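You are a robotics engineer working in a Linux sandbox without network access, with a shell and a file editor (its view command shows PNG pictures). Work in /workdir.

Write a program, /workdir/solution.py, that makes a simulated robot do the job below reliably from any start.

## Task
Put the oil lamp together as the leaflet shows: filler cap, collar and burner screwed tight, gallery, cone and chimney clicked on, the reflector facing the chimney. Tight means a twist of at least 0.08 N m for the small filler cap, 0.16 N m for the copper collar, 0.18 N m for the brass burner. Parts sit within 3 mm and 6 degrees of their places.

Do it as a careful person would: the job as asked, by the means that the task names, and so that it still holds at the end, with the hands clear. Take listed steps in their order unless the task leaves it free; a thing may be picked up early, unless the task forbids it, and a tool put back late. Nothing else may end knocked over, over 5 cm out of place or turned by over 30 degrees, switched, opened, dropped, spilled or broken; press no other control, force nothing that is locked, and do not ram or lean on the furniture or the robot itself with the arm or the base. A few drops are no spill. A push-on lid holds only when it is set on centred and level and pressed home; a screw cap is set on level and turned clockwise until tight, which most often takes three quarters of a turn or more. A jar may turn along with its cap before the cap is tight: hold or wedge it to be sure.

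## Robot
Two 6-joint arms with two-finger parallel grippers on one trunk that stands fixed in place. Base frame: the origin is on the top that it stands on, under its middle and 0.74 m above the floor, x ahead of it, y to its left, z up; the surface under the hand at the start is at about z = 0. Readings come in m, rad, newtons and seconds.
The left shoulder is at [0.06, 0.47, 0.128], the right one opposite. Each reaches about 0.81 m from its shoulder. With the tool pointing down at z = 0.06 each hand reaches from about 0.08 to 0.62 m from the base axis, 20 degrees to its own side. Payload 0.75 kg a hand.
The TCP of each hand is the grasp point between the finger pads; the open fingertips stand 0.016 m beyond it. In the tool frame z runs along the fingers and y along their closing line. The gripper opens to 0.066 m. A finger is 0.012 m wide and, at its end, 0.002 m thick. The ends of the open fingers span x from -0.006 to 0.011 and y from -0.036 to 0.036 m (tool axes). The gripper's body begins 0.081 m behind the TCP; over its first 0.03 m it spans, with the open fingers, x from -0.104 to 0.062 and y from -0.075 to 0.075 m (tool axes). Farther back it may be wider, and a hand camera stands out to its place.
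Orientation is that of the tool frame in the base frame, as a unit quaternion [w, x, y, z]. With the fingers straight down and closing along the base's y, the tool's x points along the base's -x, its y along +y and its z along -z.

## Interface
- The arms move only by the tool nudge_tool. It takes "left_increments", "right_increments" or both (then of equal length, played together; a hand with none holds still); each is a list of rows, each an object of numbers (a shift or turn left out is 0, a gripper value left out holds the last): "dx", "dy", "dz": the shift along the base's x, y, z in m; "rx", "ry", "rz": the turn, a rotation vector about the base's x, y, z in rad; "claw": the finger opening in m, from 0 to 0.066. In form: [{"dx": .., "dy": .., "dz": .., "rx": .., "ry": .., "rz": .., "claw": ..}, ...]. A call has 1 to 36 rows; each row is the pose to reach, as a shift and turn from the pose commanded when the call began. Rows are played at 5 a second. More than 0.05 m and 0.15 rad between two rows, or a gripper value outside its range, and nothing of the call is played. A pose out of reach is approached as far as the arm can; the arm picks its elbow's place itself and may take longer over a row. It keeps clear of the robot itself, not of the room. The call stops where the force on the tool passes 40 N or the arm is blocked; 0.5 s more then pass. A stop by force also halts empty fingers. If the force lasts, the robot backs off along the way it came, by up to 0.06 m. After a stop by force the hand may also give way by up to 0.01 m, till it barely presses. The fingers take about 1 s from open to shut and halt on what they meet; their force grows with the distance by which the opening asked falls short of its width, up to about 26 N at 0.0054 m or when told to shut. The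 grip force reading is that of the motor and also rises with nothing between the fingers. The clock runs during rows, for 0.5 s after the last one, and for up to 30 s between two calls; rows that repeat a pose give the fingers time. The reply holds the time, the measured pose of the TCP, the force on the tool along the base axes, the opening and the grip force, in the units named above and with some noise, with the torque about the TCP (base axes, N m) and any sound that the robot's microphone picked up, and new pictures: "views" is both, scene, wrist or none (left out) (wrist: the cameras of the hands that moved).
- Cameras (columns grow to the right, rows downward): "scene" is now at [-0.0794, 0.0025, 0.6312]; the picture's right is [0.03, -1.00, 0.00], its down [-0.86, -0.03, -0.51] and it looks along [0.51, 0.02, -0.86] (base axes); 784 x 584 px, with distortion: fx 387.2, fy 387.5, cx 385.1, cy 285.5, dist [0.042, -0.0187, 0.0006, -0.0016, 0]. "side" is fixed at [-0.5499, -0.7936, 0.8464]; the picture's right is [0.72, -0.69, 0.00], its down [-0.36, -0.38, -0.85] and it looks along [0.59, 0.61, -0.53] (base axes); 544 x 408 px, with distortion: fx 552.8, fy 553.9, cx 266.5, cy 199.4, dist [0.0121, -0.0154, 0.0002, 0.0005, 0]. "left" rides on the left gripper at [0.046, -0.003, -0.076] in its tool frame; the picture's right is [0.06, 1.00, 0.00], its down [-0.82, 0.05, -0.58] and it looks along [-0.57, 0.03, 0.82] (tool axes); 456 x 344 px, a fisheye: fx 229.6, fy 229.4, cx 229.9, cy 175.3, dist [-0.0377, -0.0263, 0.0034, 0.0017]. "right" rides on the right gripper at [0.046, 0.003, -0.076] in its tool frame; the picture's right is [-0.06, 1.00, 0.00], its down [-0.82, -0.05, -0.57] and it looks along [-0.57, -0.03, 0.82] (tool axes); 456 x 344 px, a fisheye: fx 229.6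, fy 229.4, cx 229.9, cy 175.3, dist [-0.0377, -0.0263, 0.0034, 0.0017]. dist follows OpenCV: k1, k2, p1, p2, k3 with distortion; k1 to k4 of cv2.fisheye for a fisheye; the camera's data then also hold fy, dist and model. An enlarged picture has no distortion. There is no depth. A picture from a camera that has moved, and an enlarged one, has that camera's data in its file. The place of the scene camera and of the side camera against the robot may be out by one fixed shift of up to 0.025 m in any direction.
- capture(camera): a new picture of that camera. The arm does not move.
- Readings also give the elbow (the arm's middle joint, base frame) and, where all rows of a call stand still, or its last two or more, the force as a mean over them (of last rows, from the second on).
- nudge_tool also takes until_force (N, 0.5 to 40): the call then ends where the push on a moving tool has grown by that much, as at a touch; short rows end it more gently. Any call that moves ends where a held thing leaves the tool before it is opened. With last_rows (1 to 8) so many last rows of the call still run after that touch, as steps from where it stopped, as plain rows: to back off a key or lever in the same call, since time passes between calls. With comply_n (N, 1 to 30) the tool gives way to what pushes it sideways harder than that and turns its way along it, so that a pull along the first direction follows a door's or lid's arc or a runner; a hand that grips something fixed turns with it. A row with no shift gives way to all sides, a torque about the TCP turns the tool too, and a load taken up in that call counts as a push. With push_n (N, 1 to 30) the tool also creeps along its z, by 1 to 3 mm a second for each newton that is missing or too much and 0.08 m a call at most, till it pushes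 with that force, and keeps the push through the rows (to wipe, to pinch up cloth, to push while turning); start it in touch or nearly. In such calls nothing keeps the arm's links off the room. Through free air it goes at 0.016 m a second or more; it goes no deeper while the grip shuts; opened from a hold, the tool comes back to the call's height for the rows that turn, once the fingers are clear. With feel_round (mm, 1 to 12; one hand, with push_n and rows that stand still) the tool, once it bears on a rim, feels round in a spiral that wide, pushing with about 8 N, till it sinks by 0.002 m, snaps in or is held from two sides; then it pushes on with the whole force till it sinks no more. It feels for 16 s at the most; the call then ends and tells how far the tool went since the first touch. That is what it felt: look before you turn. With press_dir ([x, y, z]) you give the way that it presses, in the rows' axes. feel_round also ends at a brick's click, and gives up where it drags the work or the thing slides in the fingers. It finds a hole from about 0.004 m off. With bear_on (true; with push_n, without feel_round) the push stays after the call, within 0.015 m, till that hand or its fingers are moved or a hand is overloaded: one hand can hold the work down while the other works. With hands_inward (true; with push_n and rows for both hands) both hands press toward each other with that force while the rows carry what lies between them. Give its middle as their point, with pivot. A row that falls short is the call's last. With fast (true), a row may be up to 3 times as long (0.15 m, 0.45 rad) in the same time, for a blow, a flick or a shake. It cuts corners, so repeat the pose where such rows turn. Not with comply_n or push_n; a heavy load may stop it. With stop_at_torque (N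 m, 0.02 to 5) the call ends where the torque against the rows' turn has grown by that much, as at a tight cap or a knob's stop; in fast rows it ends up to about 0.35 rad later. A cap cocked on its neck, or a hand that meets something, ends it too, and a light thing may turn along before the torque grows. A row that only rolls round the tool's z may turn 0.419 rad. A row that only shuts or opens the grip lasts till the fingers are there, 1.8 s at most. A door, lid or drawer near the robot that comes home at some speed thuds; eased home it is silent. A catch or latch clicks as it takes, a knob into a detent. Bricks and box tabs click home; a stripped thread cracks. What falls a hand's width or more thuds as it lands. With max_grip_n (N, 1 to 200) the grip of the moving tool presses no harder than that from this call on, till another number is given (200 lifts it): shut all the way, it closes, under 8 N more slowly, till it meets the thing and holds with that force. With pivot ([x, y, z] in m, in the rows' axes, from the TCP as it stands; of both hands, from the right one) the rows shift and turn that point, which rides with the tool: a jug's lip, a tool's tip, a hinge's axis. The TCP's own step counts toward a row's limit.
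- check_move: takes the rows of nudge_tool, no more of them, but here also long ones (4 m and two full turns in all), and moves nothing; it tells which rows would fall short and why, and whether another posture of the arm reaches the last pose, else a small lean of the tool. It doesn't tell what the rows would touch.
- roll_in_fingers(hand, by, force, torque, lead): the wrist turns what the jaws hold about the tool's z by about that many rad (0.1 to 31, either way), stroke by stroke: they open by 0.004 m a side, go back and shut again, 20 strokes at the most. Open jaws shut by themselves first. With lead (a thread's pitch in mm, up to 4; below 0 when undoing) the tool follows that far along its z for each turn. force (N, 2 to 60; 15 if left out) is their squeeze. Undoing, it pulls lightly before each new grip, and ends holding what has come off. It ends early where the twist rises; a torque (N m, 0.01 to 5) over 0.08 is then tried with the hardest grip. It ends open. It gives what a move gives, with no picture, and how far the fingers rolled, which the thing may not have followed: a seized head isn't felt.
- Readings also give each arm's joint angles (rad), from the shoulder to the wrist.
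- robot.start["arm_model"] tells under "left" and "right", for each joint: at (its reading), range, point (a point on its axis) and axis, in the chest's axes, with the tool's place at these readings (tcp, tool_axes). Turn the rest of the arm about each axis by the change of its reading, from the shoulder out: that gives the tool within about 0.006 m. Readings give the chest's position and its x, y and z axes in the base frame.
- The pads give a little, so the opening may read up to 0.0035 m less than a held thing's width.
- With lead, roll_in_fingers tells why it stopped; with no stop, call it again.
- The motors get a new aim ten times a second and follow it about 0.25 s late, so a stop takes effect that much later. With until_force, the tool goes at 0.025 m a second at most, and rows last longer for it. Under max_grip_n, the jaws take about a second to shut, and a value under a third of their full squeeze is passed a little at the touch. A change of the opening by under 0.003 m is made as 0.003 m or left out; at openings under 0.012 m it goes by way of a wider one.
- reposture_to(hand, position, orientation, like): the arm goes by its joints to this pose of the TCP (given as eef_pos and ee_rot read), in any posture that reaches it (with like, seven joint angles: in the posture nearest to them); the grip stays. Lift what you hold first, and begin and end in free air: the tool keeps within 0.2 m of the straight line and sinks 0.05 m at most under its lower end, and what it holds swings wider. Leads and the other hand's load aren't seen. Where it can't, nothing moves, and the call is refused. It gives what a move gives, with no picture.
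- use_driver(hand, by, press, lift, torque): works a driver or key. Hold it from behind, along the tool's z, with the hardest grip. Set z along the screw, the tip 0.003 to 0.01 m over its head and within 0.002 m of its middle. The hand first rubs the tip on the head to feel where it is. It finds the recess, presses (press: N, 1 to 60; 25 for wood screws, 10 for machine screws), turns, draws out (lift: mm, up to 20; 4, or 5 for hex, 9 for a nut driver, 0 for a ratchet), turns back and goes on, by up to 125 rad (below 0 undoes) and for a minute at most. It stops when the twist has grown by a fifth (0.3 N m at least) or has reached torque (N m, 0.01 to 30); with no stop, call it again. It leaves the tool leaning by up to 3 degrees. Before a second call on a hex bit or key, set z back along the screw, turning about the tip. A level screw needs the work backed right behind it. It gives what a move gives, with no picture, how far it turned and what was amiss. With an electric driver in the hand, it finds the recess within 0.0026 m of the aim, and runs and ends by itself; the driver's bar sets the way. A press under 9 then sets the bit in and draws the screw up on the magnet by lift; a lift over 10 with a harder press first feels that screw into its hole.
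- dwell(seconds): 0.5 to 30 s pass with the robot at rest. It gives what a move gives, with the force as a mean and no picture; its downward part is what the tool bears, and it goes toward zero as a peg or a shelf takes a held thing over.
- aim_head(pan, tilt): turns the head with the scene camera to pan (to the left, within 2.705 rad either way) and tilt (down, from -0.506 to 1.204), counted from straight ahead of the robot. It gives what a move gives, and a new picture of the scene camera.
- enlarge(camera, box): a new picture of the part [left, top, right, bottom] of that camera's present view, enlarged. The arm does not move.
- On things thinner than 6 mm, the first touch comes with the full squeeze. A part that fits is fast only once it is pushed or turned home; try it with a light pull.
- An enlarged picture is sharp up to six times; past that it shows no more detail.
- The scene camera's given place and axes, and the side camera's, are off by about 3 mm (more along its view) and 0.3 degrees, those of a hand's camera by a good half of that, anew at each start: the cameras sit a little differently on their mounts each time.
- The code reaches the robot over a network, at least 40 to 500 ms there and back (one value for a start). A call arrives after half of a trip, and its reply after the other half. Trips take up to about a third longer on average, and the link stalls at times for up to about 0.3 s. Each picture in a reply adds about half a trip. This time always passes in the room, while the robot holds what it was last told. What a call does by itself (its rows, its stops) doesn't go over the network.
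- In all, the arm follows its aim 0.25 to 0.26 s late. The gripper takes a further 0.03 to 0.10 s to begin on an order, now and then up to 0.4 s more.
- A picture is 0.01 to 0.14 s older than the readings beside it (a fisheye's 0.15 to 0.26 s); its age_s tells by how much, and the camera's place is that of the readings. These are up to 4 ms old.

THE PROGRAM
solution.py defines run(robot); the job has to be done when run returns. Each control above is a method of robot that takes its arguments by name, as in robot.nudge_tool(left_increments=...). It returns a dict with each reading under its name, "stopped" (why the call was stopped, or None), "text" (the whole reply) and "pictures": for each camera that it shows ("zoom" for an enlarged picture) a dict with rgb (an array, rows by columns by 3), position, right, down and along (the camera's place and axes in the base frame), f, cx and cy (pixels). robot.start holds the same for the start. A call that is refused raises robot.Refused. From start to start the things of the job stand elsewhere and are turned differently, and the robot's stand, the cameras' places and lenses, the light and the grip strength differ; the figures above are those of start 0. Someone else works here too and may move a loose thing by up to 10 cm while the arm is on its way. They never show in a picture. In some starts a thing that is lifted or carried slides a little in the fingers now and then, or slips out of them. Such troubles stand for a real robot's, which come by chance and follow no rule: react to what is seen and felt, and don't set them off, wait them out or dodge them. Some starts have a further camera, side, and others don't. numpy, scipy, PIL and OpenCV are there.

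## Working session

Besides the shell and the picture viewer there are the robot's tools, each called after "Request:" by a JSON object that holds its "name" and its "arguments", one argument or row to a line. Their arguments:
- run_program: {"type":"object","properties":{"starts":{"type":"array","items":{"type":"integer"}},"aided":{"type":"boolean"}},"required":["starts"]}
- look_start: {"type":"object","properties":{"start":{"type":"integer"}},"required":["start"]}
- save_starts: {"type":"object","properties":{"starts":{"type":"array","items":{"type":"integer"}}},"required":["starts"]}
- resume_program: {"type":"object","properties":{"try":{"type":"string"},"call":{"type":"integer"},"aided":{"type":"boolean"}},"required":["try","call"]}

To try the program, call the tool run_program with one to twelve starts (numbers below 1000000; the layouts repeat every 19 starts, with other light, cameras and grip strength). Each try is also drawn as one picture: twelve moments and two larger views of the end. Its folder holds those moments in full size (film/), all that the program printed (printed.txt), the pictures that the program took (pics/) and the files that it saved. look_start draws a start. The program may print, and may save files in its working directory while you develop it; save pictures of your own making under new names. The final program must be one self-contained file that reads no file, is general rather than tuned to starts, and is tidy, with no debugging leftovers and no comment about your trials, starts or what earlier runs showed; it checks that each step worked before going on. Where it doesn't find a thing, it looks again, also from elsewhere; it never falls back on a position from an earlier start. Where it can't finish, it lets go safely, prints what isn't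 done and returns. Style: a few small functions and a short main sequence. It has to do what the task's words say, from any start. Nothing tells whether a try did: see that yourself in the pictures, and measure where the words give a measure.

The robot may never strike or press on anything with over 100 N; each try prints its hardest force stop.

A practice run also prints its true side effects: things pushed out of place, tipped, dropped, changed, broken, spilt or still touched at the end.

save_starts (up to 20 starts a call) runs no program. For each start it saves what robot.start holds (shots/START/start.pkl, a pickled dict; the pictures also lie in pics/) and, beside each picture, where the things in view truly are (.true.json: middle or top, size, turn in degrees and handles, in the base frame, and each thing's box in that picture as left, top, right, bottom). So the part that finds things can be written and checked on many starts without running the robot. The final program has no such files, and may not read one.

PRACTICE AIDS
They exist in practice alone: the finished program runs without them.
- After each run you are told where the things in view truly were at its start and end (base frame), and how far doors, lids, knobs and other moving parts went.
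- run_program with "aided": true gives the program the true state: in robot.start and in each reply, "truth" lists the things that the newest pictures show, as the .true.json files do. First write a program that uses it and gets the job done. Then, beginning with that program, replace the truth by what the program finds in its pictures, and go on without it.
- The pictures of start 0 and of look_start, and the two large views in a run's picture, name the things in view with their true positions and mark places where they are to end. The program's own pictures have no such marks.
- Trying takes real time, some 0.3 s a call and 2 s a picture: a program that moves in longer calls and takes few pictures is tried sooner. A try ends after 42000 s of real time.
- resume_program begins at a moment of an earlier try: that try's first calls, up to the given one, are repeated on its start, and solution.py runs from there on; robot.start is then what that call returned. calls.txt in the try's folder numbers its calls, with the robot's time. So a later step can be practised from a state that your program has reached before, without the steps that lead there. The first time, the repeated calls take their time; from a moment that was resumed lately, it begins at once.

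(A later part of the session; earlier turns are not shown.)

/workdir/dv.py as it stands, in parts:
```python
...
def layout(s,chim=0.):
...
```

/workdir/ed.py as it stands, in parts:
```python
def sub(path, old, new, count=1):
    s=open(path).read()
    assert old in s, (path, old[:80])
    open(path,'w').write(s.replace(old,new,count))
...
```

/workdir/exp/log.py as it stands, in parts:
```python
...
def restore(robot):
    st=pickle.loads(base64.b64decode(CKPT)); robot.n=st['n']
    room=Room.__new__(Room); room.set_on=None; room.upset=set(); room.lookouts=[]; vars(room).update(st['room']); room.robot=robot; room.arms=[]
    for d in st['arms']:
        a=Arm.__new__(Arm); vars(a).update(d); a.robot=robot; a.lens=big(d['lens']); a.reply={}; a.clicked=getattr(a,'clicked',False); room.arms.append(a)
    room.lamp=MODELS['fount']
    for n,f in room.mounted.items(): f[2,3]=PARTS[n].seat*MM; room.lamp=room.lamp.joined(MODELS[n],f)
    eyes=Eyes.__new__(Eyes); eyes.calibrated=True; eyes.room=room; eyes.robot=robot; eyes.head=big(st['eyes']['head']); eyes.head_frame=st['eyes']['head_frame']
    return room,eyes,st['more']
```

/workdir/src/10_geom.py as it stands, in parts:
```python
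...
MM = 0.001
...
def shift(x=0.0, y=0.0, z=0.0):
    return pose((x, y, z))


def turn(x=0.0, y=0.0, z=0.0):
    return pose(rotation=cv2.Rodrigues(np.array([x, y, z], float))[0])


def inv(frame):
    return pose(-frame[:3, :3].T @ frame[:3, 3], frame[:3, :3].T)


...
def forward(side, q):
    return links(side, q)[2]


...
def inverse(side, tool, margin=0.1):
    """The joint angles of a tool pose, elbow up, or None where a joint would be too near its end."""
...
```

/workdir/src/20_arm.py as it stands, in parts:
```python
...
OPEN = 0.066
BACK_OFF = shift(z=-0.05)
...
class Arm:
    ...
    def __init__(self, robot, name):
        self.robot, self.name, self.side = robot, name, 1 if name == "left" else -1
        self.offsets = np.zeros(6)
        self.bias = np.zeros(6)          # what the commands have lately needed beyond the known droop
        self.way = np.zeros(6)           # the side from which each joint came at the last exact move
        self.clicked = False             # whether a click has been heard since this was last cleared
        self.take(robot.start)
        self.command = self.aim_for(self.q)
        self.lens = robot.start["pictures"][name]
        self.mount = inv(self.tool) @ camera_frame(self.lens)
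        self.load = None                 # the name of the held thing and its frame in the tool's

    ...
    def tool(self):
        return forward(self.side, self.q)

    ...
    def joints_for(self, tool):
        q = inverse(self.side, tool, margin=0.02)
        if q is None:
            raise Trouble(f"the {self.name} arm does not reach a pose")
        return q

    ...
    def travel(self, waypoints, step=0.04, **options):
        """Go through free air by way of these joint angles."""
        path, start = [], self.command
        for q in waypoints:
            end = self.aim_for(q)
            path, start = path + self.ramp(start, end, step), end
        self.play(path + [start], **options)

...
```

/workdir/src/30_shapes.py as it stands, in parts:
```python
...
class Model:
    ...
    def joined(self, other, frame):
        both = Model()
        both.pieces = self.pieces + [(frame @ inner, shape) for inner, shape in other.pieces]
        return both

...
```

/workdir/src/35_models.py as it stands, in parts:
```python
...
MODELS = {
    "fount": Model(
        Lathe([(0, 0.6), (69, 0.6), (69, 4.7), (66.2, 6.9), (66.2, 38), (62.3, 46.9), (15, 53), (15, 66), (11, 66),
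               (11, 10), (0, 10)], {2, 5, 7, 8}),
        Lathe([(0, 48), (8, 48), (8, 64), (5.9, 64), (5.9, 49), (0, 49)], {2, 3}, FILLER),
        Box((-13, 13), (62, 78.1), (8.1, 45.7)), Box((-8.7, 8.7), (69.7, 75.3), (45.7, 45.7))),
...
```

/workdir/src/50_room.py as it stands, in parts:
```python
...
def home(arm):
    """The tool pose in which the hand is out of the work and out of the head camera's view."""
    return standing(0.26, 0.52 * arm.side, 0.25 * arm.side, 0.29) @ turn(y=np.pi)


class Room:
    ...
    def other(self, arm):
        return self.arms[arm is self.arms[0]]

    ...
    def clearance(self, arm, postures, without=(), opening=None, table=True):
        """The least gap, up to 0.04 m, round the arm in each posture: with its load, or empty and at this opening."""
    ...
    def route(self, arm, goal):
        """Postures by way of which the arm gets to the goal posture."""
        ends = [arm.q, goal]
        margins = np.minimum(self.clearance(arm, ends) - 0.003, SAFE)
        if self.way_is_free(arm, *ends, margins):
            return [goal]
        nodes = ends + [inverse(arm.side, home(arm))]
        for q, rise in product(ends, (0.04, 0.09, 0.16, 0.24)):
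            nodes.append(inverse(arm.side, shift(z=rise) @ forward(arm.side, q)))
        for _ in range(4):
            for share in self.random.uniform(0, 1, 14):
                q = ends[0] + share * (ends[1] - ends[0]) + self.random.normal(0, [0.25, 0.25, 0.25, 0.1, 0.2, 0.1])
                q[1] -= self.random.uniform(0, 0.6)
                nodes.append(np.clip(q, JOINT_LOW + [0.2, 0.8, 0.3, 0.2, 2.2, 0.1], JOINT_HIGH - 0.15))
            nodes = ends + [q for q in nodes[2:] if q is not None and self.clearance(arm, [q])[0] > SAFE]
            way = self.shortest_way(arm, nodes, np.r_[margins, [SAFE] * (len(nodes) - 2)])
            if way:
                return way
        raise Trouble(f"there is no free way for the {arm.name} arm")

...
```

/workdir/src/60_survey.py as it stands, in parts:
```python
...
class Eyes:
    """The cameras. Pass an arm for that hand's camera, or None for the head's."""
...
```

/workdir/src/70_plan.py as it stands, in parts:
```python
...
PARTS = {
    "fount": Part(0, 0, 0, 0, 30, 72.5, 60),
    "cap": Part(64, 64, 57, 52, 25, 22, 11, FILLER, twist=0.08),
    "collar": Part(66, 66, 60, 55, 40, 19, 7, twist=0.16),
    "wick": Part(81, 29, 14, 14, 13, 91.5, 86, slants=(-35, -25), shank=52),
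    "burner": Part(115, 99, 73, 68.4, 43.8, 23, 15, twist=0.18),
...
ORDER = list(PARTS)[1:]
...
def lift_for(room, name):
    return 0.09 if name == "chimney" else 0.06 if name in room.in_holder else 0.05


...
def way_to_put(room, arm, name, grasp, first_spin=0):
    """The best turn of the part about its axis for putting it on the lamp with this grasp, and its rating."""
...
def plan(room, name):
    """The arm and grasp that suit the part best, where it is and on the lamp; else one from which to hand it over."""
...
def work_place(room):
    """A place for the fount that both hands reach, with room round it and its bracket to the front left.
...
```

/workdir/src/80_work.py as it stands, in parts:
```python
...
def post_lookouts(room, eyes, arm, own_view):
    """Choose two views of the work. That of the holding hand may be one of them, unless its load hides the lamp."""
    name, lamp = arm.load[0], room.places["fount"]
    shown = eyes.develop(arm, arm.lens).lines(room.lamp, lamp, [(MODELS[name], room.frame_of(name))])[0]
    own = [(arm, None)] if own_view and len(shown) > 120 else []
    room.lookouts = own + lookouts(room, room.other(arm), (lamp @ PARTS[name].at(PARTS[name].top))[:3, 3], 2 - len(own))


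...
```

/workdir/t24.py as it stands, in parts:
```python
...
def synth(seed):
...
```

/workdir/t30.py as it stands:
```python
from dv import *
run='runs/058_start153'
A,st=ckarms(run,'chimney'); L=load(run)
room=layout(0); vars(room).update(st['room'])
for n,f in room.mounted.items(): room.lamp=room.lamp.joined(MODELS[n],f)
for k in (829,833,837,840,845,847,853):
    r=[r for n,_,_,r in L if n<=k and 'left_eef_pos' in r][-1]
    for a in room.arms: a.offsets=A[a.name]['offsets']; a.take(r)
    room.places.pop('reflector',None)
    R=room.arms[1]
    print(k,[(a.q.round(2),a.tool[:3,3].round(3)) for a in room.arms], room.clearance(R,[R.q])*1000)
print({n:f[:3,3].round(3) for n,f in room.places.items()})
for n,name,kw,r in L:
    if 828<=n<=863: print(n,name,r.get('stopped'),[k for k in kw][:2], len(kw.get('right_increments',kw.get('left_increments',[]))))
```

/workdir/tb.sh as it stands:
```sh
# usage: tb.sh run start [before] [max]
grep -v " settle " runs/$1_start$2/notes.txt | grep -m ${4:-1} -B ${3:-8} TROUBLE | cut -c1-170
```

View /workdir/runs/058_start153/film.png

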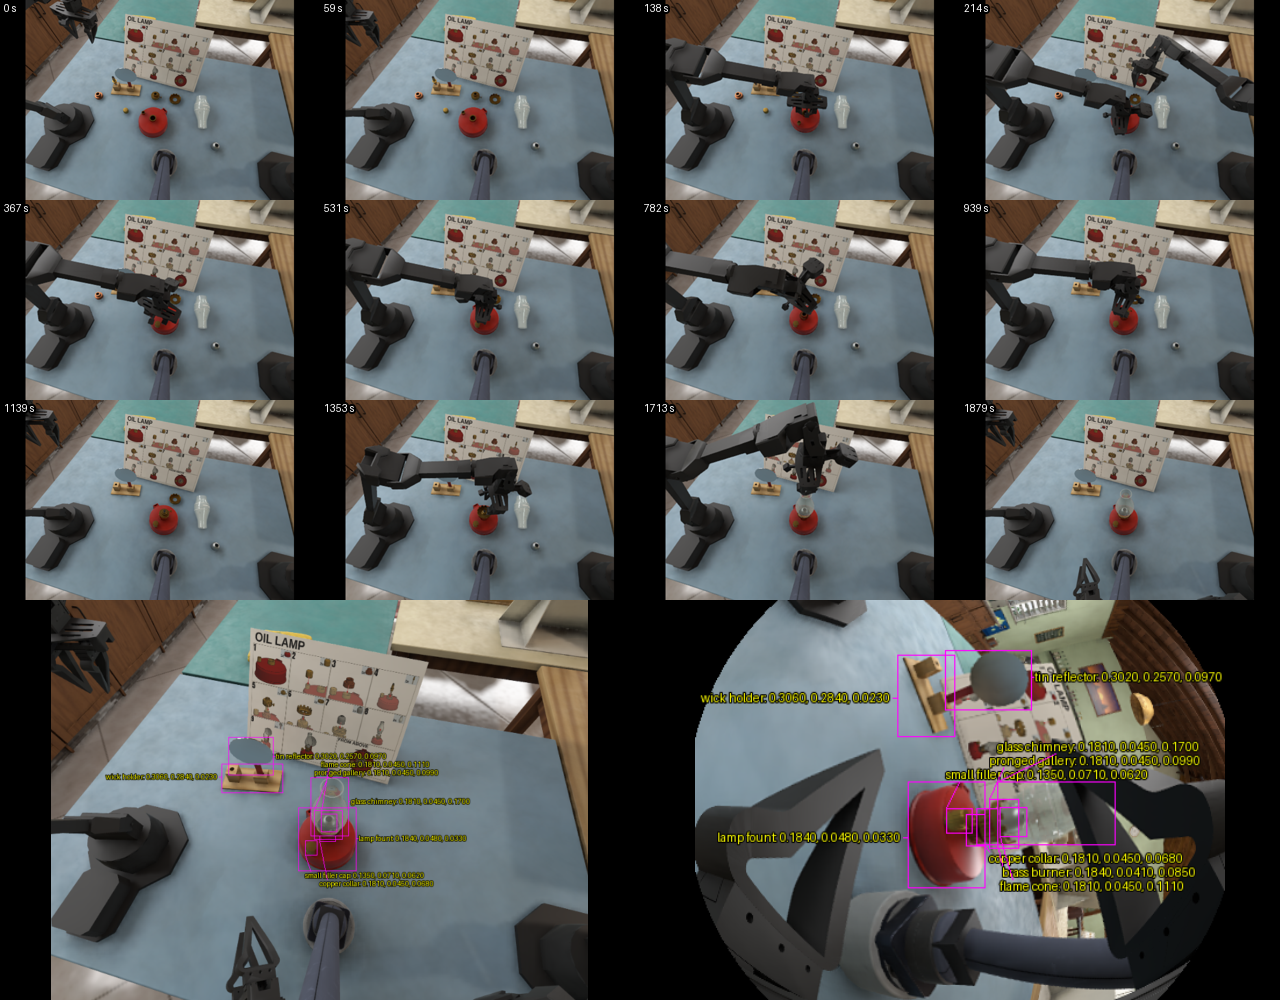

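```bash
cd /workdir && cat src/65_calib.py && cat src/60_survey.py && grep -n "MAST" src/*.py
```

```text
# ---------------------------------------------------------------- calibration

OFFSET_DOUBT = np.array([1.3, 0.6, 0.7, 1.6, 2.5, 3.5]) * DEG
MOUNT_DOUBT = np.r_[[2 * MM] * 3, [0.25 * DEG] * 3]
HEAD_DOUBT = np.r_[[0.015] * 3, [0.3 * DEG] * 3]
FREE = np.r_[[0.03] * 3, [0.1] * 3]


def viewpoint(arm, target, azimuth, tilt, roll, distance, aside=13 * DEG):
    """The tool pose from which the hand's camera sees the target, clear of the fingers."""
    axes = (turn(z=azimuth) @ turn(y=np.pi - tilt) @ turn(z=roll))[:3, :3]
    return pose(target - axes @ (arm.mount[:3, 3] + distance * np.array([-np.sin(aside), 0, np.cos(aside)])), axes)


def varied_views(room, arm, target, count):
    """Postures, as unlike one another as may be, that look at the target."""
    outward, postures = np.arctan2(*(target - shoulder(arm.side))[1::-1]), []
    for azimuth, tilt, roll, distance in room.random.uniform([-1.9, 0, -2.6, 0.19], [1.9, 0.9, 2.6, 0.3], (500, 4)):
        q = inverse(arm.side, viewpoint(arm, target, outward + azimuth, tilt, roll, distance), margin=0.15)
        if q is not None and forward(arm.side, q)[2, 3] > 0.13 and abs(q[3]) < 1.1 and len(postures) < 70:
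            postures.append(q)
    postures = np.array(postures).reshape(-1, 6)
    postures = postures[room.clearance(arm, postures) > 0.039] if len(postures) else postures
    if len(postures) < count:
        raise Trouble(f"the {arm.name} hand has no place to look from")
    spread = cdist(*[postures * [3, 2, 2, 1.3, 1.3, 0.5]] * 2)
    chosen = [np.argmin(np.abs(postures[:, 3]) + np.abs(postures[:, 5]))]
    while len(chosen) < count:
        chosen.append(spread[chosen].min(0).argmax())
    return postures[chosen[:1] + sorted(chosen[1:], key=lambda k: postures[k, 5])]


class Calibration:
    """Finds the joint offsets and the cameras' true mounts that make all views of the fount agree."""

    def __init__(self, room, eyes):
        self.room, self.eyes, self.sightings = room, eyes, []
        self.mounts, self.head = {arm: arm.mount for arm in room.arms}, eyes.head_frame
        fount = room.places["fount"]
        self.values = np.r_[np.zeros(30), fount[:2, 3], heading(fount)]

    def add(self, arm, fit, picture):
        noise = np.diag(np.r_[[0.5 * MM] * 3, [0.15 * DEG] * 3] ** 2) if arm else 0
        weight = np.linalg.cholesky(np.linalg.inv(np.linalg.inv(fit.information + np.diag(FREE ** -2)) + noise)).T
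        self.sightings.append((arm, arm and arm.read, inv(picture.frame) @ fit.frame, weight))
        self.values = least_squares(self.misses, self.values, x_scale=0.01, loss="soft_l1", f_scale=2.0).x
        for each in self.room.arms:
            each.offsets, each.mount = self.of_arm(self.values, each)
        self.eyes.head_frame = changed(self.head, self.values[24:30])
        self.room.places["fount"] = standing(*self.values[30:])

    def of_arm(self, values, arm):
        own = values[:12] if arm.side > 0 else values[12:24]
        return own[:6], changed(self.mounts[arm], own[6:])

    def misses(self, values):
        misses = [values[:30] / np.r_[OFFSET_DOUBT, MOUNT_DOUBT, OFFSET_DOUBT, MOUNT_DOUBT, HEAD_DOUBT]]
        for arm, read, seen, weight in self.sightings:
            if arm:
                offsets, mount = self.of_arm(values, arm)
                camera = forward(arm.side, read + offsets) @ mount
            else:
                camera = changed(self.head, values[24:30])
            misses.append(weight @ change(camera @ seen, standing(*values[30:])))
        return np.concatenate(misses)


def sight_fount(room, eyes, arm, first):
    """Fit the fount in the hand's picture; at first it may be far from where it is expected."""
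    guess, model = room.places["fount"], room.lamp
    picture = eyes.close_up(arm, apply(guess, [0, 0, 0.035]), 0.125 if first else 0.095)
    start = picture.slide(model, guess, 0.06 if first else 0.025)[0]
    fit = Fit(model, [picture], guess, FREE, room.things("fount", "leaflet"), picture.slide(model, start, 0.01)[0])
    for angle in (0, 0.1, -0.1, 0.2, -0.2):
        if fit.match < 0.85:
            other = Fit(model, [picture], guess, FREE, room.things("fount", "leaflet"),
                        standing(*fit.frame[:2, 3], heading(guess) + angle, fit.frame[2, 3]))
            fit = max(fit, other, key=lambda each: each.match)
    note("fount view", fit.match, change(fit.frame, guess) * [1e3, 1e3, 1e3, 57, 57, 57])
    return (fit, picture) if fit.match > 0.75 else None


def calibrate(room, eyes, name):
    """Look at the fount with all cameras, and learn from that where they and the hands truly are."""
    survey(room, eyes, name)
    seen = eyes.examine(None, name, room.places[name])
    if not seen:
        raise Trouble("the head's camera does not find the fount")
    calibration = Calibration(room, eyes)
    calibration.add(None, *seen)
    for arm in room.arms:
        views = 0
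        for q in varied_views(room, arm, apply(room.places["fount"], [0, 0, 0.04]), 7):
            arm.travel(room.route(arm, q))
            if seen := sight_fount(room, eyes, arm, views == 0):
                calibration.add(arm, *seen)
                views += 1
        room.park(arm)
        if views < 5:
            raise Trouble(f"the {arm.name} hand's camera does not find the fount")
    note("misses", calibration.misses(calibration.values)[30:].reshape(-1, 6).std(1), calibration.values[:30] * 1e3)
    eyes.calibrated = True
    survey(room, eyes, name)


# ---------------------------------------------------------------- finding the things

def disc(radius):
    return [(radius * np.cos(a), radius * np.sin(a)) for a in np.linspace(0, 2 * np.pi, 24)]


def rectangle(xs, ys):
    return [(xs[0], ys[0]), (xs[1], ys[0]), (xs[1], ys[1]), (xs[0], ys[1])]


LAID_OUT = {"chimney": [lying("chimney", 100)], "wick": [], "reflector": []}
# colour, outline from above (mm), the height of that outline, and the turns worth trying
LOOKS = {
    "fount": ("red", disc(70), 0.03, [0]),
    "leaflet": ("any", rectangle((-214, 214), (0, 40)), 0.0, range(-150, -29, 3)),
    "holder": ("warm", rectangle((-80, 80), (-38, 38)), 0.008, range(0, 180, 5)),
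    "reflector": ("any", [(-92, -9), (-8, -9), (8, -38), (42, -51), (78, -37), (93, 0), (78, 37), (42, 51), (8, 38), (-8, 9),
                          (-92, 9)], 0.006, range(0, 360, 6)),
    "wick": ("any", rectangle((-51, 51), (-8, 8)), 0.008, range(0, 180, 6)),
    "chimney": ("pale", [(-86, -24), (0, -39), (86, -24), (86, 24), (0, 39), (-86, 24)], 0.033, range(0, 180, 6)),
    "gallery": ("warm", disc(30), 0.006, [0]),
    "burner": ("warm", disc(24), 0.014, [0]),
    "collar": ("warm", disc(21), 0.01, [0]),
    "cone": ("pale", disc(16), 0.015, [0]),
    "cap": ("warm", disc(14), 0.01, [0]),
}
BOTH_WAYS = [*range(-8, 9, 4), *range(172, 189, 4)]
TURNS = {"fount": range(0, 360, 5), "burner": range(0, 360, 6), **dict.fromkeys(("holder", "chimney", "wick", "reflector"), BOTH_WAYS)}
ON_TABLE = np.array([0.03, 0.03, 0.0004, 0.003, 0.003, 0.2])
ROUGHLY_ON_TABLE = np.array([0.03, 0.03, 0.03, 0.003, 0.003, 0.2])
IN_PLACE = np.array([0.001, 0.001, 0.002, 0.01, 0.01, 0.2])
ASKEW = np.array([0.002, 0.002, 0.002, 0.1, 0.1, 0.2])
MAP_CELL = 2.5 * MM
MAP = np.stack(np.meshgrid(np.arange(-0.2, 0.85, MAP_CELL), np.arange(-0.7, 0.7, MAP_CELL)), -1)
IN_REACH = np.hypot(MAP[..., 0] - 0.06, np.abs(MAP[..., 1]) - 0.47) < 0.63
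AHEAD = (np.abs(MAP[..., 0] - 0.5) < 0.2) & (np.abs(MAP[..., 1]) < 0.3)


def warmth(picture):
    colour = np.log(picture.image + 8)
    return colour[..., 0] - colour[..., 2], colour[..., 0] - colour[..., 1]


def colour_masks(picture):
    """Where the picture is redder than the table, by kinds of colour."""
    over_blue, over_green = warmth(picture)
    values = over_blue[(picture.free > 0) & (picture.image.mean(2) > 45)]
    table = np.median(values[values < np.percentile(values, 5) + 0.18])
    lift = over_blue - table
    red = (lift > 0.6) & (over_green > 0.75 * over_blue)
    masks = {"any": lift > 0.11, "red": red, "warm": (lift > 0.42) & ~red, "pale": (lift > 0.09) & (lift < 0.42)}
    return {kind: (mask & (picture.free > 0)).astype(np.float32) for kind, mask in masks.items()}


def silhouette(picture, model, frame):
    mask = np.zeros(picture.free.shape, np.uint8)
    for inner, shape in model.pieces:
        rings = picture.project(apply(frame @ inner, shape.skin()))
        slices = [rings[k:k + 24] for k in range(0, len(rings) - 12, 12)] if isinstance(shape, Lathe) else [rings]
        for points in slices:
            cv2.fillConvexPoly(mask, cv2.convexHull(np.clip(points, -3e3, 3e3).round().astype(np.int32)), 1)
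    return mask


def likely_places(picture, name, unknown=1, count=3):
    """Frames on the table at which the picture looks most like this thing, the best first."""
    colour, outline, height, turns = LOOKS[name]
    masks = colour_masks(picture)
    spots = picture.project(np.dstack([MAP, np.full(MAP.shape[:2], height)])).astype(np.float32)
    own, clutter = (cv2.remap(masks[kind] * unknown, spots, None, cv2.INTER_LINEAR) for kind in (colour, "any"))
    scores = []
    half = int(np.linalg.norm(outline, axis=1).max() * MM / MAP_CELL) + 7
    for degrees in turns:
        inside = np.zeros((2 * half + 1,) * 2, np.float32)
        corners = np.array(outline) @ turn(z=degrees * DEG)[:2, :2].T * MM / MAP_CELL + half
        cv2.fillPoly(inside, [corners.round().astype(np.int32)], 1)
        around = cv2.dilate(inside, cv2.getStructuringElement(cv2.MORPH_ELLIPSE, (11, 11))) - inside
        scores.append(cv2.filter2D(own, -1, inside / inside.sum()) - cv2.filter2D(clutter, -1, around / around.sum()))
    best, which, found = np.max(scores, 0) * (AHEAD if name == "leaflet" else IN_REACH), np.argmax(scores, 0), []
    while len(found) < count and best.max() > 0.25:
        cell = np.unravel_index(best.argmax(), best.shape)
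        found.append(standing(*MAP[cell], turns[which[cell]] * DEG))
        best[np.linalg.norm(MAP - MAP[cell], axis=2) < (0.07 if name == "fount" else 0.03)] = 0
    return found


def colour_agrees(picture, name, frame):
    """Whether the model covers its own colour. Copper is redder than brass, and so is the reflector's stem."""
    inside = (silhouette(picture, STEM if name == "reflector" else MODELS[name], frame) & picture.free) > 0
    if not inside.any():
        return False
    over_blue, over_green = (np.median(channel[inside]) for channel in warmth(picture))
    coppery = over_green > 0.45 * over_blue
    return (colour_masks(picture)[LOOKS[name][0]][inside].mean() > 0.4 and (name != "reflector" or over_green > 0.25)
            and (name not in ("cap", "collar", "burner", "gallery") or coppery == (name == "collar")))


class Eyes:
    """The cameras. Pass an arm for that hand's camera, or None for the head's."""

    def __init__(self, room):
        self.room, self.robot = room, room.robot
        self.head = self.robot.start["pictures"]["scene"]
        self.head_frame = camera_frame(self.head)
        self.calibrated = False

    def develop(self, arm, data, error=np.eye(4)):
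        """The picture, with the robot blanked out. error moves the camera, and its own hand along with it."""
        if arm:
            bodies = [apply(error @ arm.tool, shape.skin()) for _, shape in fingers(arm.opening).pieces]
            return Picture(data, error @ arm.tool @ arm.mount, bodies)
        parts = self.room.robot_parts([]) + [part for arm in self.room.arms for part in
                                             zip((UPPER_LINK, FORE_LINK, hand(arm.opening)), links(arm.side, arm.q))]
        bodies = [apply(frame @ inner, shape.skin()) for model, frame in parts for inner, shape in model.pieces]
        return Picture(data, self.head_frame, bodies)

    def overview(self, arm=None):
        camera = arm.name if arm else "scene"
        return self.develop(arm, self.robot.capture(camera=camera)["pictures"][camera])

    def close_up(self, arm, point, radius):
        """An enlarged picture of the ball round this point."""
        lens, frame = (arm.lens, arm.tool @ arm.mount) if arm else (self.head, self.head_frame)
        rim = project(lens, frame, point + radius * np.concatenate([frame[:3, :3].T, -frame[:3, :3].T]))
        whole = np.array(lens["rgb"].shape[1::-1])
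        aspect = np.ones(2) if arm else whole / whole[1]
        half = np.minimum(max(np.ptp(rim, axis=0).max() / 2, 40 if arm else 49) * aspect, whole / 2)
        middle = np.clip((rim.min(0) + rim.max(0)) / 2, half, whole - half)
        box = np.r_[middle - half, middle + half].round().astype(int).tolist()
        return self.develop(arm, self.robot.enlarge(camera=arm.name if arm else "scene", box=box)["pictures"]["zoom"])

    def examine(self, arm, name, spot):
        """Look closely at a likely place. Returns the fit of the thing and the picture, or None."""
        room, model, carried = self.room, self.room.model(name), {}
        if name == "holder":
            carried = {part: IN_HOLDER[part] for part in room.in_holder - room.upset}
        elif name == "fount" and room.set_on:
            carried = {room.set_on: PARTS[room.set_on].at(PARTS[room.set_on].seat)}
        for part, frame in carried.items():
            model = model.joined(MODELS[part], frame)
        doubt = (ON_TABLE if self.calibrated else ROUGHLY_ON_TABLE) * ([1, 1, 8, 5, 5, 1] if arm else 1)
        rests = LAID_OUT.get(name, [np.eye(4)]) + (FALLEN.get(name, []) if name in room.upset else [])
        picture, fits = self.close_up(arm, apply(spot @ rests[0], model.ball[0]), model.ball[1] + 0.02), []
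        for rest in rests:
            turns = TURNS.get(name, range(0, 360, 10) if abs(rest[2, 2]) < 0.9 else [0])
            fits.append(best_fit(model, picture, [spot @ turn(z=degrees * DEG) @ rest for degrees in turns], 0.018, doubt,
                                 room.things(name, "leaflet", *carried), 4))
        fit = max(fits, key=lambda each: each.support)
        note("  seen", name, fit.match, colour_agrees(picture, name, fit.frame), fit.frame[:3, 3] * 1e3, heading(fit.frame) / DEG, lean(fit.frame) / DEG, [round(f.support) for f in fits])
        if len(rests) > 1: keep("seen", [picture], [(model, fit.frame)], [])
        in_robot = any(body.distance(apply(inv(frame) @ fit.frame, model.skin)).min() < -0.02 for body, frame in room.robot_parts([]))
        sure = fit.match > (0.42 if name in ("holder", "chimney", "reflector") else 0.55) and not in_robot
        return (fit, picture) if sure and colour_agrees(picture, name, fit.frame) else None

    def confirm(self, arm, name, guess):
        """The frame in which a part is seen, straight or askew, at its place on the lamp or in the holder, or None."""
        model, others = MODELS[name], self.room.things(name, "leaflet")
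        picture = self.close_up(arm, apply(guess, model.ball[0]), model.ball[1] + 0.02)
        guesses = [guess @ turn(z=degrees * DEG) for degrees in (TURNS[name] if name == "burner" else [0])]
        fit = best_fit(model, picture, guesses, 0.004, IN_PLACE, others)
        if fit.match < 0.6:
            raised = pose(guess[:3, 3] + 0.004 * UP, fit.frame[:3, :3])
            tilted = [raised @ turn(0.2 * np.cos(angle), 0.2 * np.sin(angle)) for angle in np.arange(8) * np.pi / 4]
            askew = best_fit(model, picture, tilted, 0.004, ASKEW, others, level=False)
            note("askew", fit.match, askew.match)
            fit = askew if askew.match > max(fit.match + 0.15, 0.55) else fit
        note("in place", name, fit.match, change(fit.frame, guess) * [1e3, 1e3, 1e3, 57, 57, 57])
        keep("confirm", [picture], [(model, fit.frame)], others)
        return fit.frame if fit.match > 0.45 else None

    def find(self, arm, picture, name):
        """The frame of a thing in one camera's view, or None."""
        room = self.room
        if name in IN_HOLDER:
            socket = room.places["holder"] @ IN_HOLDER[name] if "holder" in room.places else None
            if name not in room.upset:
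                return socket
            room.in_holder.discard(name)
            if socket is not None and self.confirm(arm, name, socket) is not None:
                room.in_holder.add(name)
                return socket
        known = sum((silhouette(picture, *thing) for thing in room.things("reflector")), 0 * picture.free)
        for spot in likely_places(picture, name, cv2.dilate(known, np.ones((5, 5))) == 0):
            if name == "leaflet":
                return spot
            if seen := self.examine(arm, name, spot):
                return seen[0].frame
        return None

    def search(self, names, arm=None):
        """Find these things in one camera's view and note their places. Returns those that it does not show."""
        picture, before = self.overview(arm), {name: self.room.places.pop(name, None) for name in names}
        missing = []
        for name in sorted((name for name in LOOKS if name in names), key=lambda name: name in FALLEN and name in self.room.upset):
            frame = self.find(arm, picture, name)
            if frame is None:
                missing.append(name)
            else:
                self.room.places[name] = frame
        self.room.places.update({name: before[name] for name in missing if before[name] is not None})
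        return missing
src/35_models.py:54:MAST = Model(Lathe([(0, 0), (56, 0), (56, 30), (50, 60), (42, 120), (0, 120)]),
src/50_room.py:57:        parts = [(MAST, np.eye(4))] + [(PLINTH, pose(shoulder(side) * [1, 1, 0])) for side in (1, -1)]
```

```bash
cd /workdir && sh tb.sh 051 127 6 4 | cut -c1-200; cat ed.py; cat mk.sh; cat exp/note.py
```

```text
#316 HOLD 0.8814 [-0.64  0.02  0.09 -0.05 -0.39 -0.04]
#318 LOOKOUTS 218 [(np.float64(-0.96), -50), (np.float64(-1.11), -148)]
#321   lamp right 0.9176 [ 0.07  0.72  0.4   0.23 -0.06 -0.13]
#324   lamp right 0.887 [ 1.1   2.02  0.61 -0.15 -0.22  0.2 ]
#324   part 0.6576 moved [ 0.77  0.68 -0.51 -0.26  0.07  0.02] on lamp [  0.85   0.72 112.9 ] 0.9524
#327   lamp right 0.8529 [ 0.98  1.85  0.65 -0.17 -0.18  0.35]
#327 TROUBLE wick there is no free way for the right arm
--
#341   seen burner 0.9045 True [300.42 -24.71  -0.16] -127.165 0.0883 [190]
#342   seen cone 0.8333 True [  75.37 -180.17    0.05] 0.0018 0.0189 [52]
#342 missing []
#343 HOLD 0.9273 [-0.89 -0.76  0.64  0.28  0.06  0.2 ]
#345 LOOKOUTS 205 [(np.float64(-1.14), -147), (np.float64(-0.92), -58)]
#348   lamp right 0.922 [ 0.59  1.17  0.54  0.3  -0.28 -0.13]
#348 TROUBLE wick there is no free way for the right arm
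--
#449   seen cone 0.8182 True [  75.36 -180.16    0.06] 0.0043 0.0122 [51]
#449 missing []
#450 in place wick 0.8944 [ 0.66 -0.48  0.43 -0.11 -0.62 -0.64]
#450 CKPT wick
#450 PICK burner right 0.0
#452 locate burner 0.3426 [15.05 15.05 -0.66  0.37 -0.22 31.13]
#452 TROUBLE burner the burner is not where it was
def sub(path, old, new, count=1):
    s=open(path).read()
    assert old in s, (path, old[:80])
    open(path,'w').write(s.replace(old,new,count))
def between(path, start, end, new):
    s=open(path).read(); a=s.index(start); b=s.index(end,a) if end else len(s)
    open(path,'w').write(s[:a]+new+s[b:])
# usage: mk.sh eN [checkpoint file]
cat src/*.py exp/note.py exp/log.py exp/$1.py > solution.py
if [ -n "$2" ]; then python -c "
import base64,pickle,sys
b=open('$2','rb').read(); print('resume at call',pickle.loads(b)['n'],file=sys.stderr); print('CKPT=',base64.b64encode(b))" >> solution.py; fi
python -m py_compile solution.py


_notes=open('notes.txt','w'); _robot=[None]; _kept=[0]
def note(*a): print(f'#{_robot[0].n}' if _robot[0] else '',*[round(float(x),4) if isinstance(x,(float,np.floating)) else x for x in a],file=_notes,flush=True)
def keep(tag,pictures,items,others):
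    ims=[]
    for p in pictures:
        im=np.ascontiguousarray(p.data['rgb']).copy(); im[p.free==0]=im[p.free==0]*.75+np.array([50,0,0]); k=520/im.shape[0]
        im=cv2.resize(im,None,fx=k,fy=k,interpolation=cv2.INTER_CUBIC)
        for j,((m,f),col) in enumerate(zip(items,[(0,255,0),(0,255,255),(255,255,0)])):
            for x,y in (p.project(apply(f,p.lines(m,f,list(others)+items[:j]+items[j+1:])[0]))+.5)*k-.5: cv2.circle(im,(int(round(x*8)),int(round(y*8))),6,col,-1,cv2.LINE_AA,3)
        ims.append(im[:520])
    cv2.imwrite(f'k{_robot[0].n:03d}_{tag}.jpg',np.hstack(ims)[...,::-1])
```

```bash
cd /workdir && cat t24.py; sed -n 1,200p src/10_geom.py; sed -n 50,62p src/35_models.py; nproc
```

```text
from dv import *
import dv,sys,time
dv.note=lambda *a:None
BASE=[layout(s).places for s in range(19)]
def synth(seed):
    rng=np.random.default_rng(seed); room=layout(0)
    def gap(n,f,items): return min([m.distance(apply(inv(p)@f,MODELS[n].skin),1).min() for m,p in items]+[MODELS[n].distance(apply(inv(f)@p,m.skin),1).min() for m,p in items],default=1)
    while 1:
        room.places={}; a=rng.integers(19)
        for n in ['leaflet','fount','holder','chimney','cap','collar','burner','gallery','cone']:
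            for _ in range(60):
                s=a if n in('leaflet','fount') else rng.integers(19); b=BASE[s][n]
                xy=(np.array(TR[s][n]['centre'][:2]) if n=='chimney' else b[:2,3])+rng.normal(0,.012 if n=='leaflet' else .025,2)
                f=standing(*xy,heading(b)+rng.normal(0,.08) if n in('leaflet','holder') else rng.uniform(-3.14,3.14))@(LAID_OUT['chimney'][0] if n=='chimney' else np.eye(4))
                r=np.hypot(xy[0]-.06,abs(xy[1])-.47)
                if (n=='leaflet' or .16<r<.56) and gap(n,f,room.things())>.029 and gap(n,f,room.robot_parts([]))>.015: room.places[n]=f; break
            else: break
        else: break
    room.places.update({p:room.places['holder']@IN_HOLDER[p] for p in IN_HOLDER}); return room,rng
def dry(room,rng):
    eyes=Eyes(room); f0=room.places['fount']; g,h=work_place(room); res=[]; bad=False
    if not (size(change(g,f0)[:2])<.012 and abs(change(g,f0)[5])<10*DEG):
        for r,arm,grasp in ways_to_pick(room,'fount'):
            way=[changed(f0,change(g,f0)*k)@grasp for k in np.linspace(0,1,8)]
            if rate(room,arm,way+[way[-1]@BACK_OFF],'fount',()) is not None: break
        else: res.append('FOUNT-NONE')
    room.places['fount']=g
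    gp=min(m.distance(apply(inv(p)@g,room.lamp.skin)).min() for m,p in room.things('fount')+room.robot_parts([]))
    for n in ORDER:
        p=plan(room,n); tag=''; part=PARTS[n]
        if not p:
            try: room.places[n]=way_to_move(room,n)[2]; p=plan(room,n); tag='M'
            except Trouble: tag='NONE%d'%len(ways_to_pick(room,n))
        if p:
            arm,grasp=p; t=room.places[n]@grasp; c=room.clearance(arm,comfort(arm,[t,t@BACK_OFF])[0],(n,),spare_opening(n),table=False).min()
            w=way_to_put(room,arm,n,grasp); tag+=arm.name[0]+'%d'%round(slant_of(grasp)/DEG)+('' if w else 'H')+('(%d)'%(c*1e3) if c<.006 else '')+('R' if n=='reflector' and grasp[2,3]>.12 else '')
        room.places.pop(n); room.in_holder.discard(n); g=room.places['fount']
        if p and w:
            arm.read=inverse(arm.side,g@part.at(part.top+25)@turn(z=w[1])@grasp); arm.opening=part.width*MM; arm.load=n,inv(grasp)
            try: post_lookouts(room,eyes,arm,False)
            except Trouble: tag+='-NONEWATCH'
            arm.load=None; arm.take(room.robot.last)
        room.places[n]=g@part.at(part.rest); arm=room.nearer(room.places[n][:3,3])
        if part.push:
            try: pressing_pose(room,arm,n)
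            except Trouble: tag+='-NONEPRESS'
        if part.twist:
            q=inverse(arm.side,room.places[n]@grasp_for_stroke(room,arm,n)); qs=np.tile(q,(24,1)); qs[:,5]=np.linspace(-3,3,24)
            c=room.clearance(arm,qs,(n,'fount'),spare_opening(n)).min()
            if c<0: tag+='-NONESPIN%d'%(c*1e3)
        room.places.pop(n); room.lamp=room.lamp.joined(MODELS[n],part.at(part.seat))
        if part.twist: room.places['fount']=g@turn(z=-rng.uniform(0,9)*DEG)
        res.append(n[:3]+':'+tag)
    return f"{f0[:2,3]}->{g[:2,3]} {h} gap {gp*1e3:.0f} "+' '.join(res)
if __name__=='__main__':
    for seed in range(int(sys.argv[1]),int(sys.argv[2])):
        print(seed,dry(*(synth(seed) if seed>=19 else (layout(seed),np.random.default_rng(0)))),flush=True)
from contextlib import suppress
from dataclasses import dataclass, field
from functools import cached_property
from itertools import combinations, islice, product

import cv2
import numpy as np
from scipy.optimize import least_squares
from scipy.sparse.csgraph import dijkstra
from scipy.spatial.distance import cdist
from scipy.spatial.transform import Rotation

MM = 0.001
DEG = np.pi / 180
UP = np.array([0.0, 0.0, 1.0])


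class Trouble(Exception):
    """A step did not come out as it should."""


# ---------------------------------------------------------------- poses

def pose(position=(0, 0, 0), rotation=np.eye(3)):
    out = np.eye(4)
    out[:3, :3], out[:3, 3] = rotation, position
    return out


def shift(x=0.0, y=0.0, z=0.0):
    return pose((x, y, z))


def turn(x=0.0, y=0.0, z=0.0):
    return pose(rotation=cv2.Rodrigues(np.array([x, y, z], float))[0])


def inv(frame):
    return pose(-frame[:3, :3].T @ frame[:3, 3], frame[:3, :3].T)


def apply(frame, points):
    return np.asarray(points) @ frame[:3, :3].T + frame[:3, 3]


def change(new, old):
    """The shift and rotation vector, along the base axes, from one pose to another."""
    return np.r_[new[:3, 3] - old[:3, 3], Rotation.from_matrix(new[:3, :3] @ old[:3, :3].T).as_rotvec()]


def changed(frame, step):
    return pose(frame[:3, 3] + step[:3], turn(*step[3:])[:3, :3] @ frame[:3, :3])


def size(vector):
    return float(np.linalg.norm(vector))


def sizes(vectors):
    return np.sqrt(np.einsum("...i,...i", vectors, vectors))


def wrap(angle):
    return (angle + np.pi) % (2 * np.pi) - np.pi


def heading(frame):
    return np.arctan2(frame[1, 0], frame[0, 0])


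def lean(frame):
    return np.arccos(np.clip(frame[2, 2], -1, 1))


def standing(x, y, yaw=0.0, z=0.0):
    return shift(x, y, z) @ turn(z=yaw)


# ---------------------------------------------------------------- kinematics

UPPER_ARM, FOREARM, HAND_LENGTH, ELBOW_SET = 0.306, 0.3, 0.1998, 0.1959
JOINT_LOW = np.array([-3.054, -1.815, 0.035, -3.054, -1.832, -3.054])
JOINT_HIGH = np.array([3.054, 1.221, 3.106, 3.054, 2.199, 3.054])


def shoulder(side):
    """side is 1 for the left arm and -1 for the right one."""
    return np.array([0.06, 0.47 * side, 0.128])


def links(side, q):
    """The frames of the upper arm, the forearm and the tool."""
    upper = pose(shoulder(side)) @ turn(z=-side * q[0]) @ turn(y=q[1] + ELBOW_SET)
    fore = upper @ shift(z=UPPER_ARM) @ turn(y=q[2] - ELBOW_SET)
    wrist = fore @ shift(z=FOREARM) @ turn(z=-side * q[3]) @ turn(y=q[4])
    return upper, fore, wrist @ turn(z=-side * q[5]) @ shift(z=HAND_LENGTH)


def forward(side, q):
    return links(side, q)[2]


def jacobian(side, q, point=(0, 0, 0)):
    here = forward(side, q) @ pose(point)
    return np.stack([change(forward(side, q + d) @ pose(point), here) for d in np.eye(6) * 1e-4], 1) / 1e-4


def inverse(side, tool, margin=0.1):
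    """The joint angles of a tool pose, elbow up, or None where a joint would be too near its end."""
    to_wrist = tool[:3, 3] - HAND_LENGTH * tool[:3, 2] - shoulder(side)
    span = size(to_wrist)
    if not 0.1 < span < UPPER_ARM + FOREARM - 0.1 * margin:
        return None
    azimuth = np.arctan2(to_wrist[1], to_wrist[0])
    pitch = np.arccos(to_wrist[2] / span)
    upper = pitch - np.arccos((UPPER_ARM ** 2 + span ** 2 - FOREARM ** 2) / (2 * UPPER_ARM * span))
    fore = pitch + np.arccos((FOREARM ** 2 + span ** 2 - UPPER_ARM ** 2) / (2 * FOREARM * span))
    m = (turn(z=azimuth) @ turn(y=fore)).T @ tool
    q = np.array([-side * azimuth, upper - ELBOW_SET, fore - upper + ELBOW_SET, -side * np.arctan2(m[1, 2], m[0, 2]),
                  lean(m), -side * np.arctan2(m[2, 1], -m[2, 0])])
    inside = (q > JOINT_LOW + margin).all() and (q < JOINT_HIGH - margin).all()
    return q if inside and q[4] > 3 * margin else None


def gravity_load(side, q):
    """The torque of the arm's own weight on each joint, roughly."""
    upper, fore, tool = links(side, q)
    wrist = apply(tool, [0, 0, -HAND_LENGTH])
    weights = [(apply(upper, [0, 0, 0.15]), 8.0), (apply(fore, [0, 0, 0.15]), 9.0), (apply(tool, [0, 0, -0.11]), 8.5)]
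    bend = np.cross(fore[:3, 2], tool[:3, 2])
    joints = [(upper[:3, 3], upper[:3, 1], 0), (fore[:3, 3], upper[:3, 1], 1),
              (wrist, -side * fore[:3, 2], 2), (wrist, bend / (size(bend) + 1e-9), 2)]
    load = [sum(np.cross(at - origin, -weight * UP) @ axis for at, weight in weights[first:])
            for origin, axis, first in joints]
    return np.r_[0.0, load, 0.0]
    "cap": [(90,), (180,)], "collar": [(90,), (118.5,), (180,)], "gallery": [(180, 0, 3.5 * MM)], "cone": [(90,)],
    "burner": [(90, 59), (90, -59), (135, 45), (135, -45), (180,)], "wick": [(85,), (100,)],
    "reflector": [(95, -90), (90, 90)]}.items()}

MAST = Model(Lathe([(0, 0), (56, 0), (56, 30), (50, 60), (42, 120), (0, 120)]),
             Lathe([(0, 0), (32, 0), (32, 450), (0, 450)], at=shift(z=0.1) @ turn(y=-17.5 * DEG)))
PLINTH = Model(Lathe([(0, 0), (110, 0), (110, 20), (80, 80), (60, 80), (60, 160), (0, 160)]),
               Box((-220, 0), (-55, 55), (0, 75)))
UPPER_LINK = Model(Box((-65, 30), (-45, 45), (-20, 330)))
FORE_LINK = Model(Box((-32, 32), (-40, 40), (-30, 325)))
PALM = Model(Box((-30, 30), (-76, 76), (-95, -70)), Box((36, 60), (-12, 12), (-88, -64)),
             Box((-110, -30), (-32, 32), (-135, -88)), Box((-32, 25), (-36, 36), (-200, -95)))
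WHOLE_HAND = PALM.joined(Model(Box((-31, 31), (-64, 64), (-70, 16))), np.eye(4))
2
```

```bash
cd /workdir && cat > t31.py <<'EOF'
"""dry routes: every transfer of a whole job, counted"""
from t24 import *
import t24
def go(room,arm,q,tag,log):
    t=time.time()
    try: w=room.route(arm,q); log.append((tag,len(w),time.time()-t))
    except Trouble: log.append((tag,0,time.time()-t)); print('   FAIL',tag,arm.name,arm.q,q,room.clearance(arm,[arm.q,q])*1e3,flush=True)
    arm.read=q
def routes(room,rng):
    eyes=Eyes(room); g,h=work_place(room); room.places['fount']=g; log=[]
    H={a:inverse(a.side,home(a)) for a in room.arms}
    for a in room.arms: a.read=H[a]
    for n in ORDER:
        p=plan(room,n); part=PARTS[n]
        w=p and way_to_put(room,p[0],n,p[1])
        if w:
            arm,grasp=p; oth=room.other(arm); t=room.places[n]@grasp
            go(room,arm,arm.joints_for(t@BACK_OFF),n+' pick',log)
            arm.read=arm.joints_for(shift(z=lift_for(room,n))@t); arm.opening=part.width*MM; arm.load=n,inv(grasp)
        room.places.pop(n); room.in_holder.discard(n)
        if w:
            at=lambda h: arm.joints_for(g@part.at(h)@turn(z=w[1])@grasp)
            go(room,arm,at(part.top+25),n+' carry',log)
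            try:
                post_lookouts(room,eyes,arm,False); a,b=[q for _,q in room.lookouts]
                go(room,oth,a,n+' look a',log); go(room,oth,b,n+' look b',log)
                arm.read=at(part.rest); go(room,oth,a,n+' look a low',log)
                arm.load=None; arm.opening=OPEN; room.places[n]=g@part.at(part.rest)@turn(z=w[1])
                arm.read=arm.joints_for(arm.tool@BACK_OFF)
                oth.read=[a,b][rng.integers(2)]
                go(room,oth,H[oth],n+' watcher home',log); go(room,arm,H[arm],n+' home',log)
            except Trouble as t: print('   ',n,t)
            arm.load=None; arm.opening=OPEN; arm.read=H[arm]; oth.read=H[oth]
        room.places.pop(n,None); room.lamp=room.lamp.joined(MODELS[n],part.at(part.seat))
    return log
for seed in range(int(sys.argv[1]),int(sys.argv[2])):
    room,rng=(synth(seed) if seed>=19 else (layout(seed),np.random.default_rng(0))); room.random=np.random.default_rng(seed)
    log=routes(room,rng); print(seed,len(log),'fails',sum(l[1]==0 for l in log),'long',sum(l[1]>3 for l in log),'t %.0f'%sum(l[2] for l in log),flush=True)
EOF
(OMP_NUM_THREADS=1 timeout 560 python t31.py 0 10 > o1.txt 2>&1 &); OMP_NUM_THREADS=1 timeout 560 python t31.py 10 19 > o2.txt 2>&1; sleep 5; cat o1.txt o2.txt
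```

```text
0 56 fails 0 long 1 t 9
1 56 fails 0 long 0 t 12
2 56 fails 0 long 2 t 12
3 56 fails 0 long 0 t 10
4 56 fails 0 long 3 t 13
   FAIL wick look b right [ 1.74 -0.09  2.11 -0.62  1.02  1.11] [ 0.71  0.75  0.96  0.54  1.7  -1.8 ] [40. 40.]
5 56 fails 1 long 0 t 13
6 56 fails 0 long 1 t 9
7 56 fails 0 long 0 t 11
8 56 fails 0 long 0 t 10
10 56 fails 0 long 0 t 11
11 56 fails 0 long 2 t 18
12 56 fails 0 long 0 t 10
   FAIL cone look b left [ 2.19 -0.05  2.16 -1.08  1.29  2.35] [ 0.46  0.38  1.81  1.12  1.7  -0.84] [40. 40.]
13 56 fails 1 long 0 t 15
14 56 fails 0 long 0 t 9
15 56 fails 0 long 2 t 11
16 56 fails 0 long 1 t 11
17 56 fails 0 long 1 t 10
18 56 fails 0 long 1 t 11
```

```bash
cd /workdir && cat > e1.py <<'EOF'
from ed import *
sub('src/50_room.py','''        nodes = ends + [inverse(arm.side, home(arm))]
        for q, rise in product(ends, (0.04, 0.09, 0.16, 0.24)):
            nodes.append(inverse(arm.side, shift(z=rise) @ forward(arm.side, q)))
''','''        folded = inverse(arm.side, home(arm))
        nodes = ends + [folded] + arm.trail
        for q in ends:
            nodes += [inverse(arm.side, shift(z=rise) @ forward(arm.side, q)) for rise in (0.04, 0.09, 0.16, 0.24)]
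            nodes += [np.r_[q[0], folded[1:]], np.r_[q[0], folded[1:3], q[3:]]]
''')
sub('src/20_arm.py','''        self.clicked = False             # whether''','''        self.trail = []                  # the postures of its last way through free air
        self.clicked = False             # whether''')
sub('src/20_arm.py','''        path, start = [], self.command
        for q in waypoints:''','''        path, start, self.trail = [], self.command, [self.q, *waypoints[:-1]]
        for q in waypoints:''')
sub('exp/log.py',"a.clicked=getattr(a,'clicked',False);","a.clicked=getattr(a,'clicked',False); a.trail=getattr(a,'trail',[]);")
sub('t31.py',"log.append((tag,len(w),time.time()-t))","log.append((tag,len(w),time.time()-t)); arm.trail=[arm.q,*w[:-1]]")
EOF
python e1.py
cat >> t30.py <<'EOF'
import time
R=room.arms[1]
for _ in range(5):
    t=time.time(); print(np.array(room.route(R,inverse(-1,home(R)))),time.time()-t)
EOF
python t30.py | tail -12
(OMP_NUM_THREADS=1 timeout 500 python t31.py 0 10 > o1.txt 2>&1 &); OMP_NUM_THREADS=1 timeout 500 python t31.py 10 19 > o2.txt 2>&1; sleep 5; cat o1.txt o2.txt
```

```text
852 reposture_to None ['hand', 'position'] 0
853 reposture_to None ['hand', 'position'] 0
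854 reposture_to None ['hand', 'position'] 0
855 reposture_to None ['hand', 'position'] 0
856 nudge_tool None ['left_increments'] 26
857 nudge_tool None ['left_increments'] 9
858 nudge_tool None ['left_increments'] 15
859 nudge_tool None ['left_increments'] 4
860 nudge_tool None ['left_increments'] 2
861 nudge_tool None ['left_increments'] 9
862 nudge_tool None ['left_increments'] 26
863 reposture_to None ['hand', 'position'] 0
0 56 fails 0 long 1 t 10
1 56 fails 0 long 0 t 12
2 56 fails 0 long 1 t 12
3 56 fails 0 long 0 t 11
4 56 fails 0 long 4 t 14
5 56 fails 0 long 0 t 12
6 56 fails 0 long 1 t 9
7 56 fails 0 long 0 t 11
8 56 fails 0 long 0 t 11
10 56 fails 0 long 0 t 12
11 56 fails 0 long 1 t 16
12 56 fails 0 long 0 t 10
13 56 fails 0 long 0 t 12
14 56 fails 0 long 0 t 10
15 56 fails 0 long 1 t 11
16 56 fails 0 long 1 t 11
17 56 fails 0 long 0 t 11
18 56 fails 0 long 1 t 12Traceback (most recent call last):
  File "/workdir/t30.py", line 18, in <module>
    t=time.time(); print(np.array(room.route(R,inverse(-1,home(R)))),time.time()-t)
                                  ~~~~~~~~~~^^^^^^^^^^^^^^^^^^^^^^^
  File "/workdir/src/50_room.py", line 111, in route
    raise Trouble(f"there is no free way for the {arm.name} arm")
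dv.Trouble: there is no free way for the right arm
```

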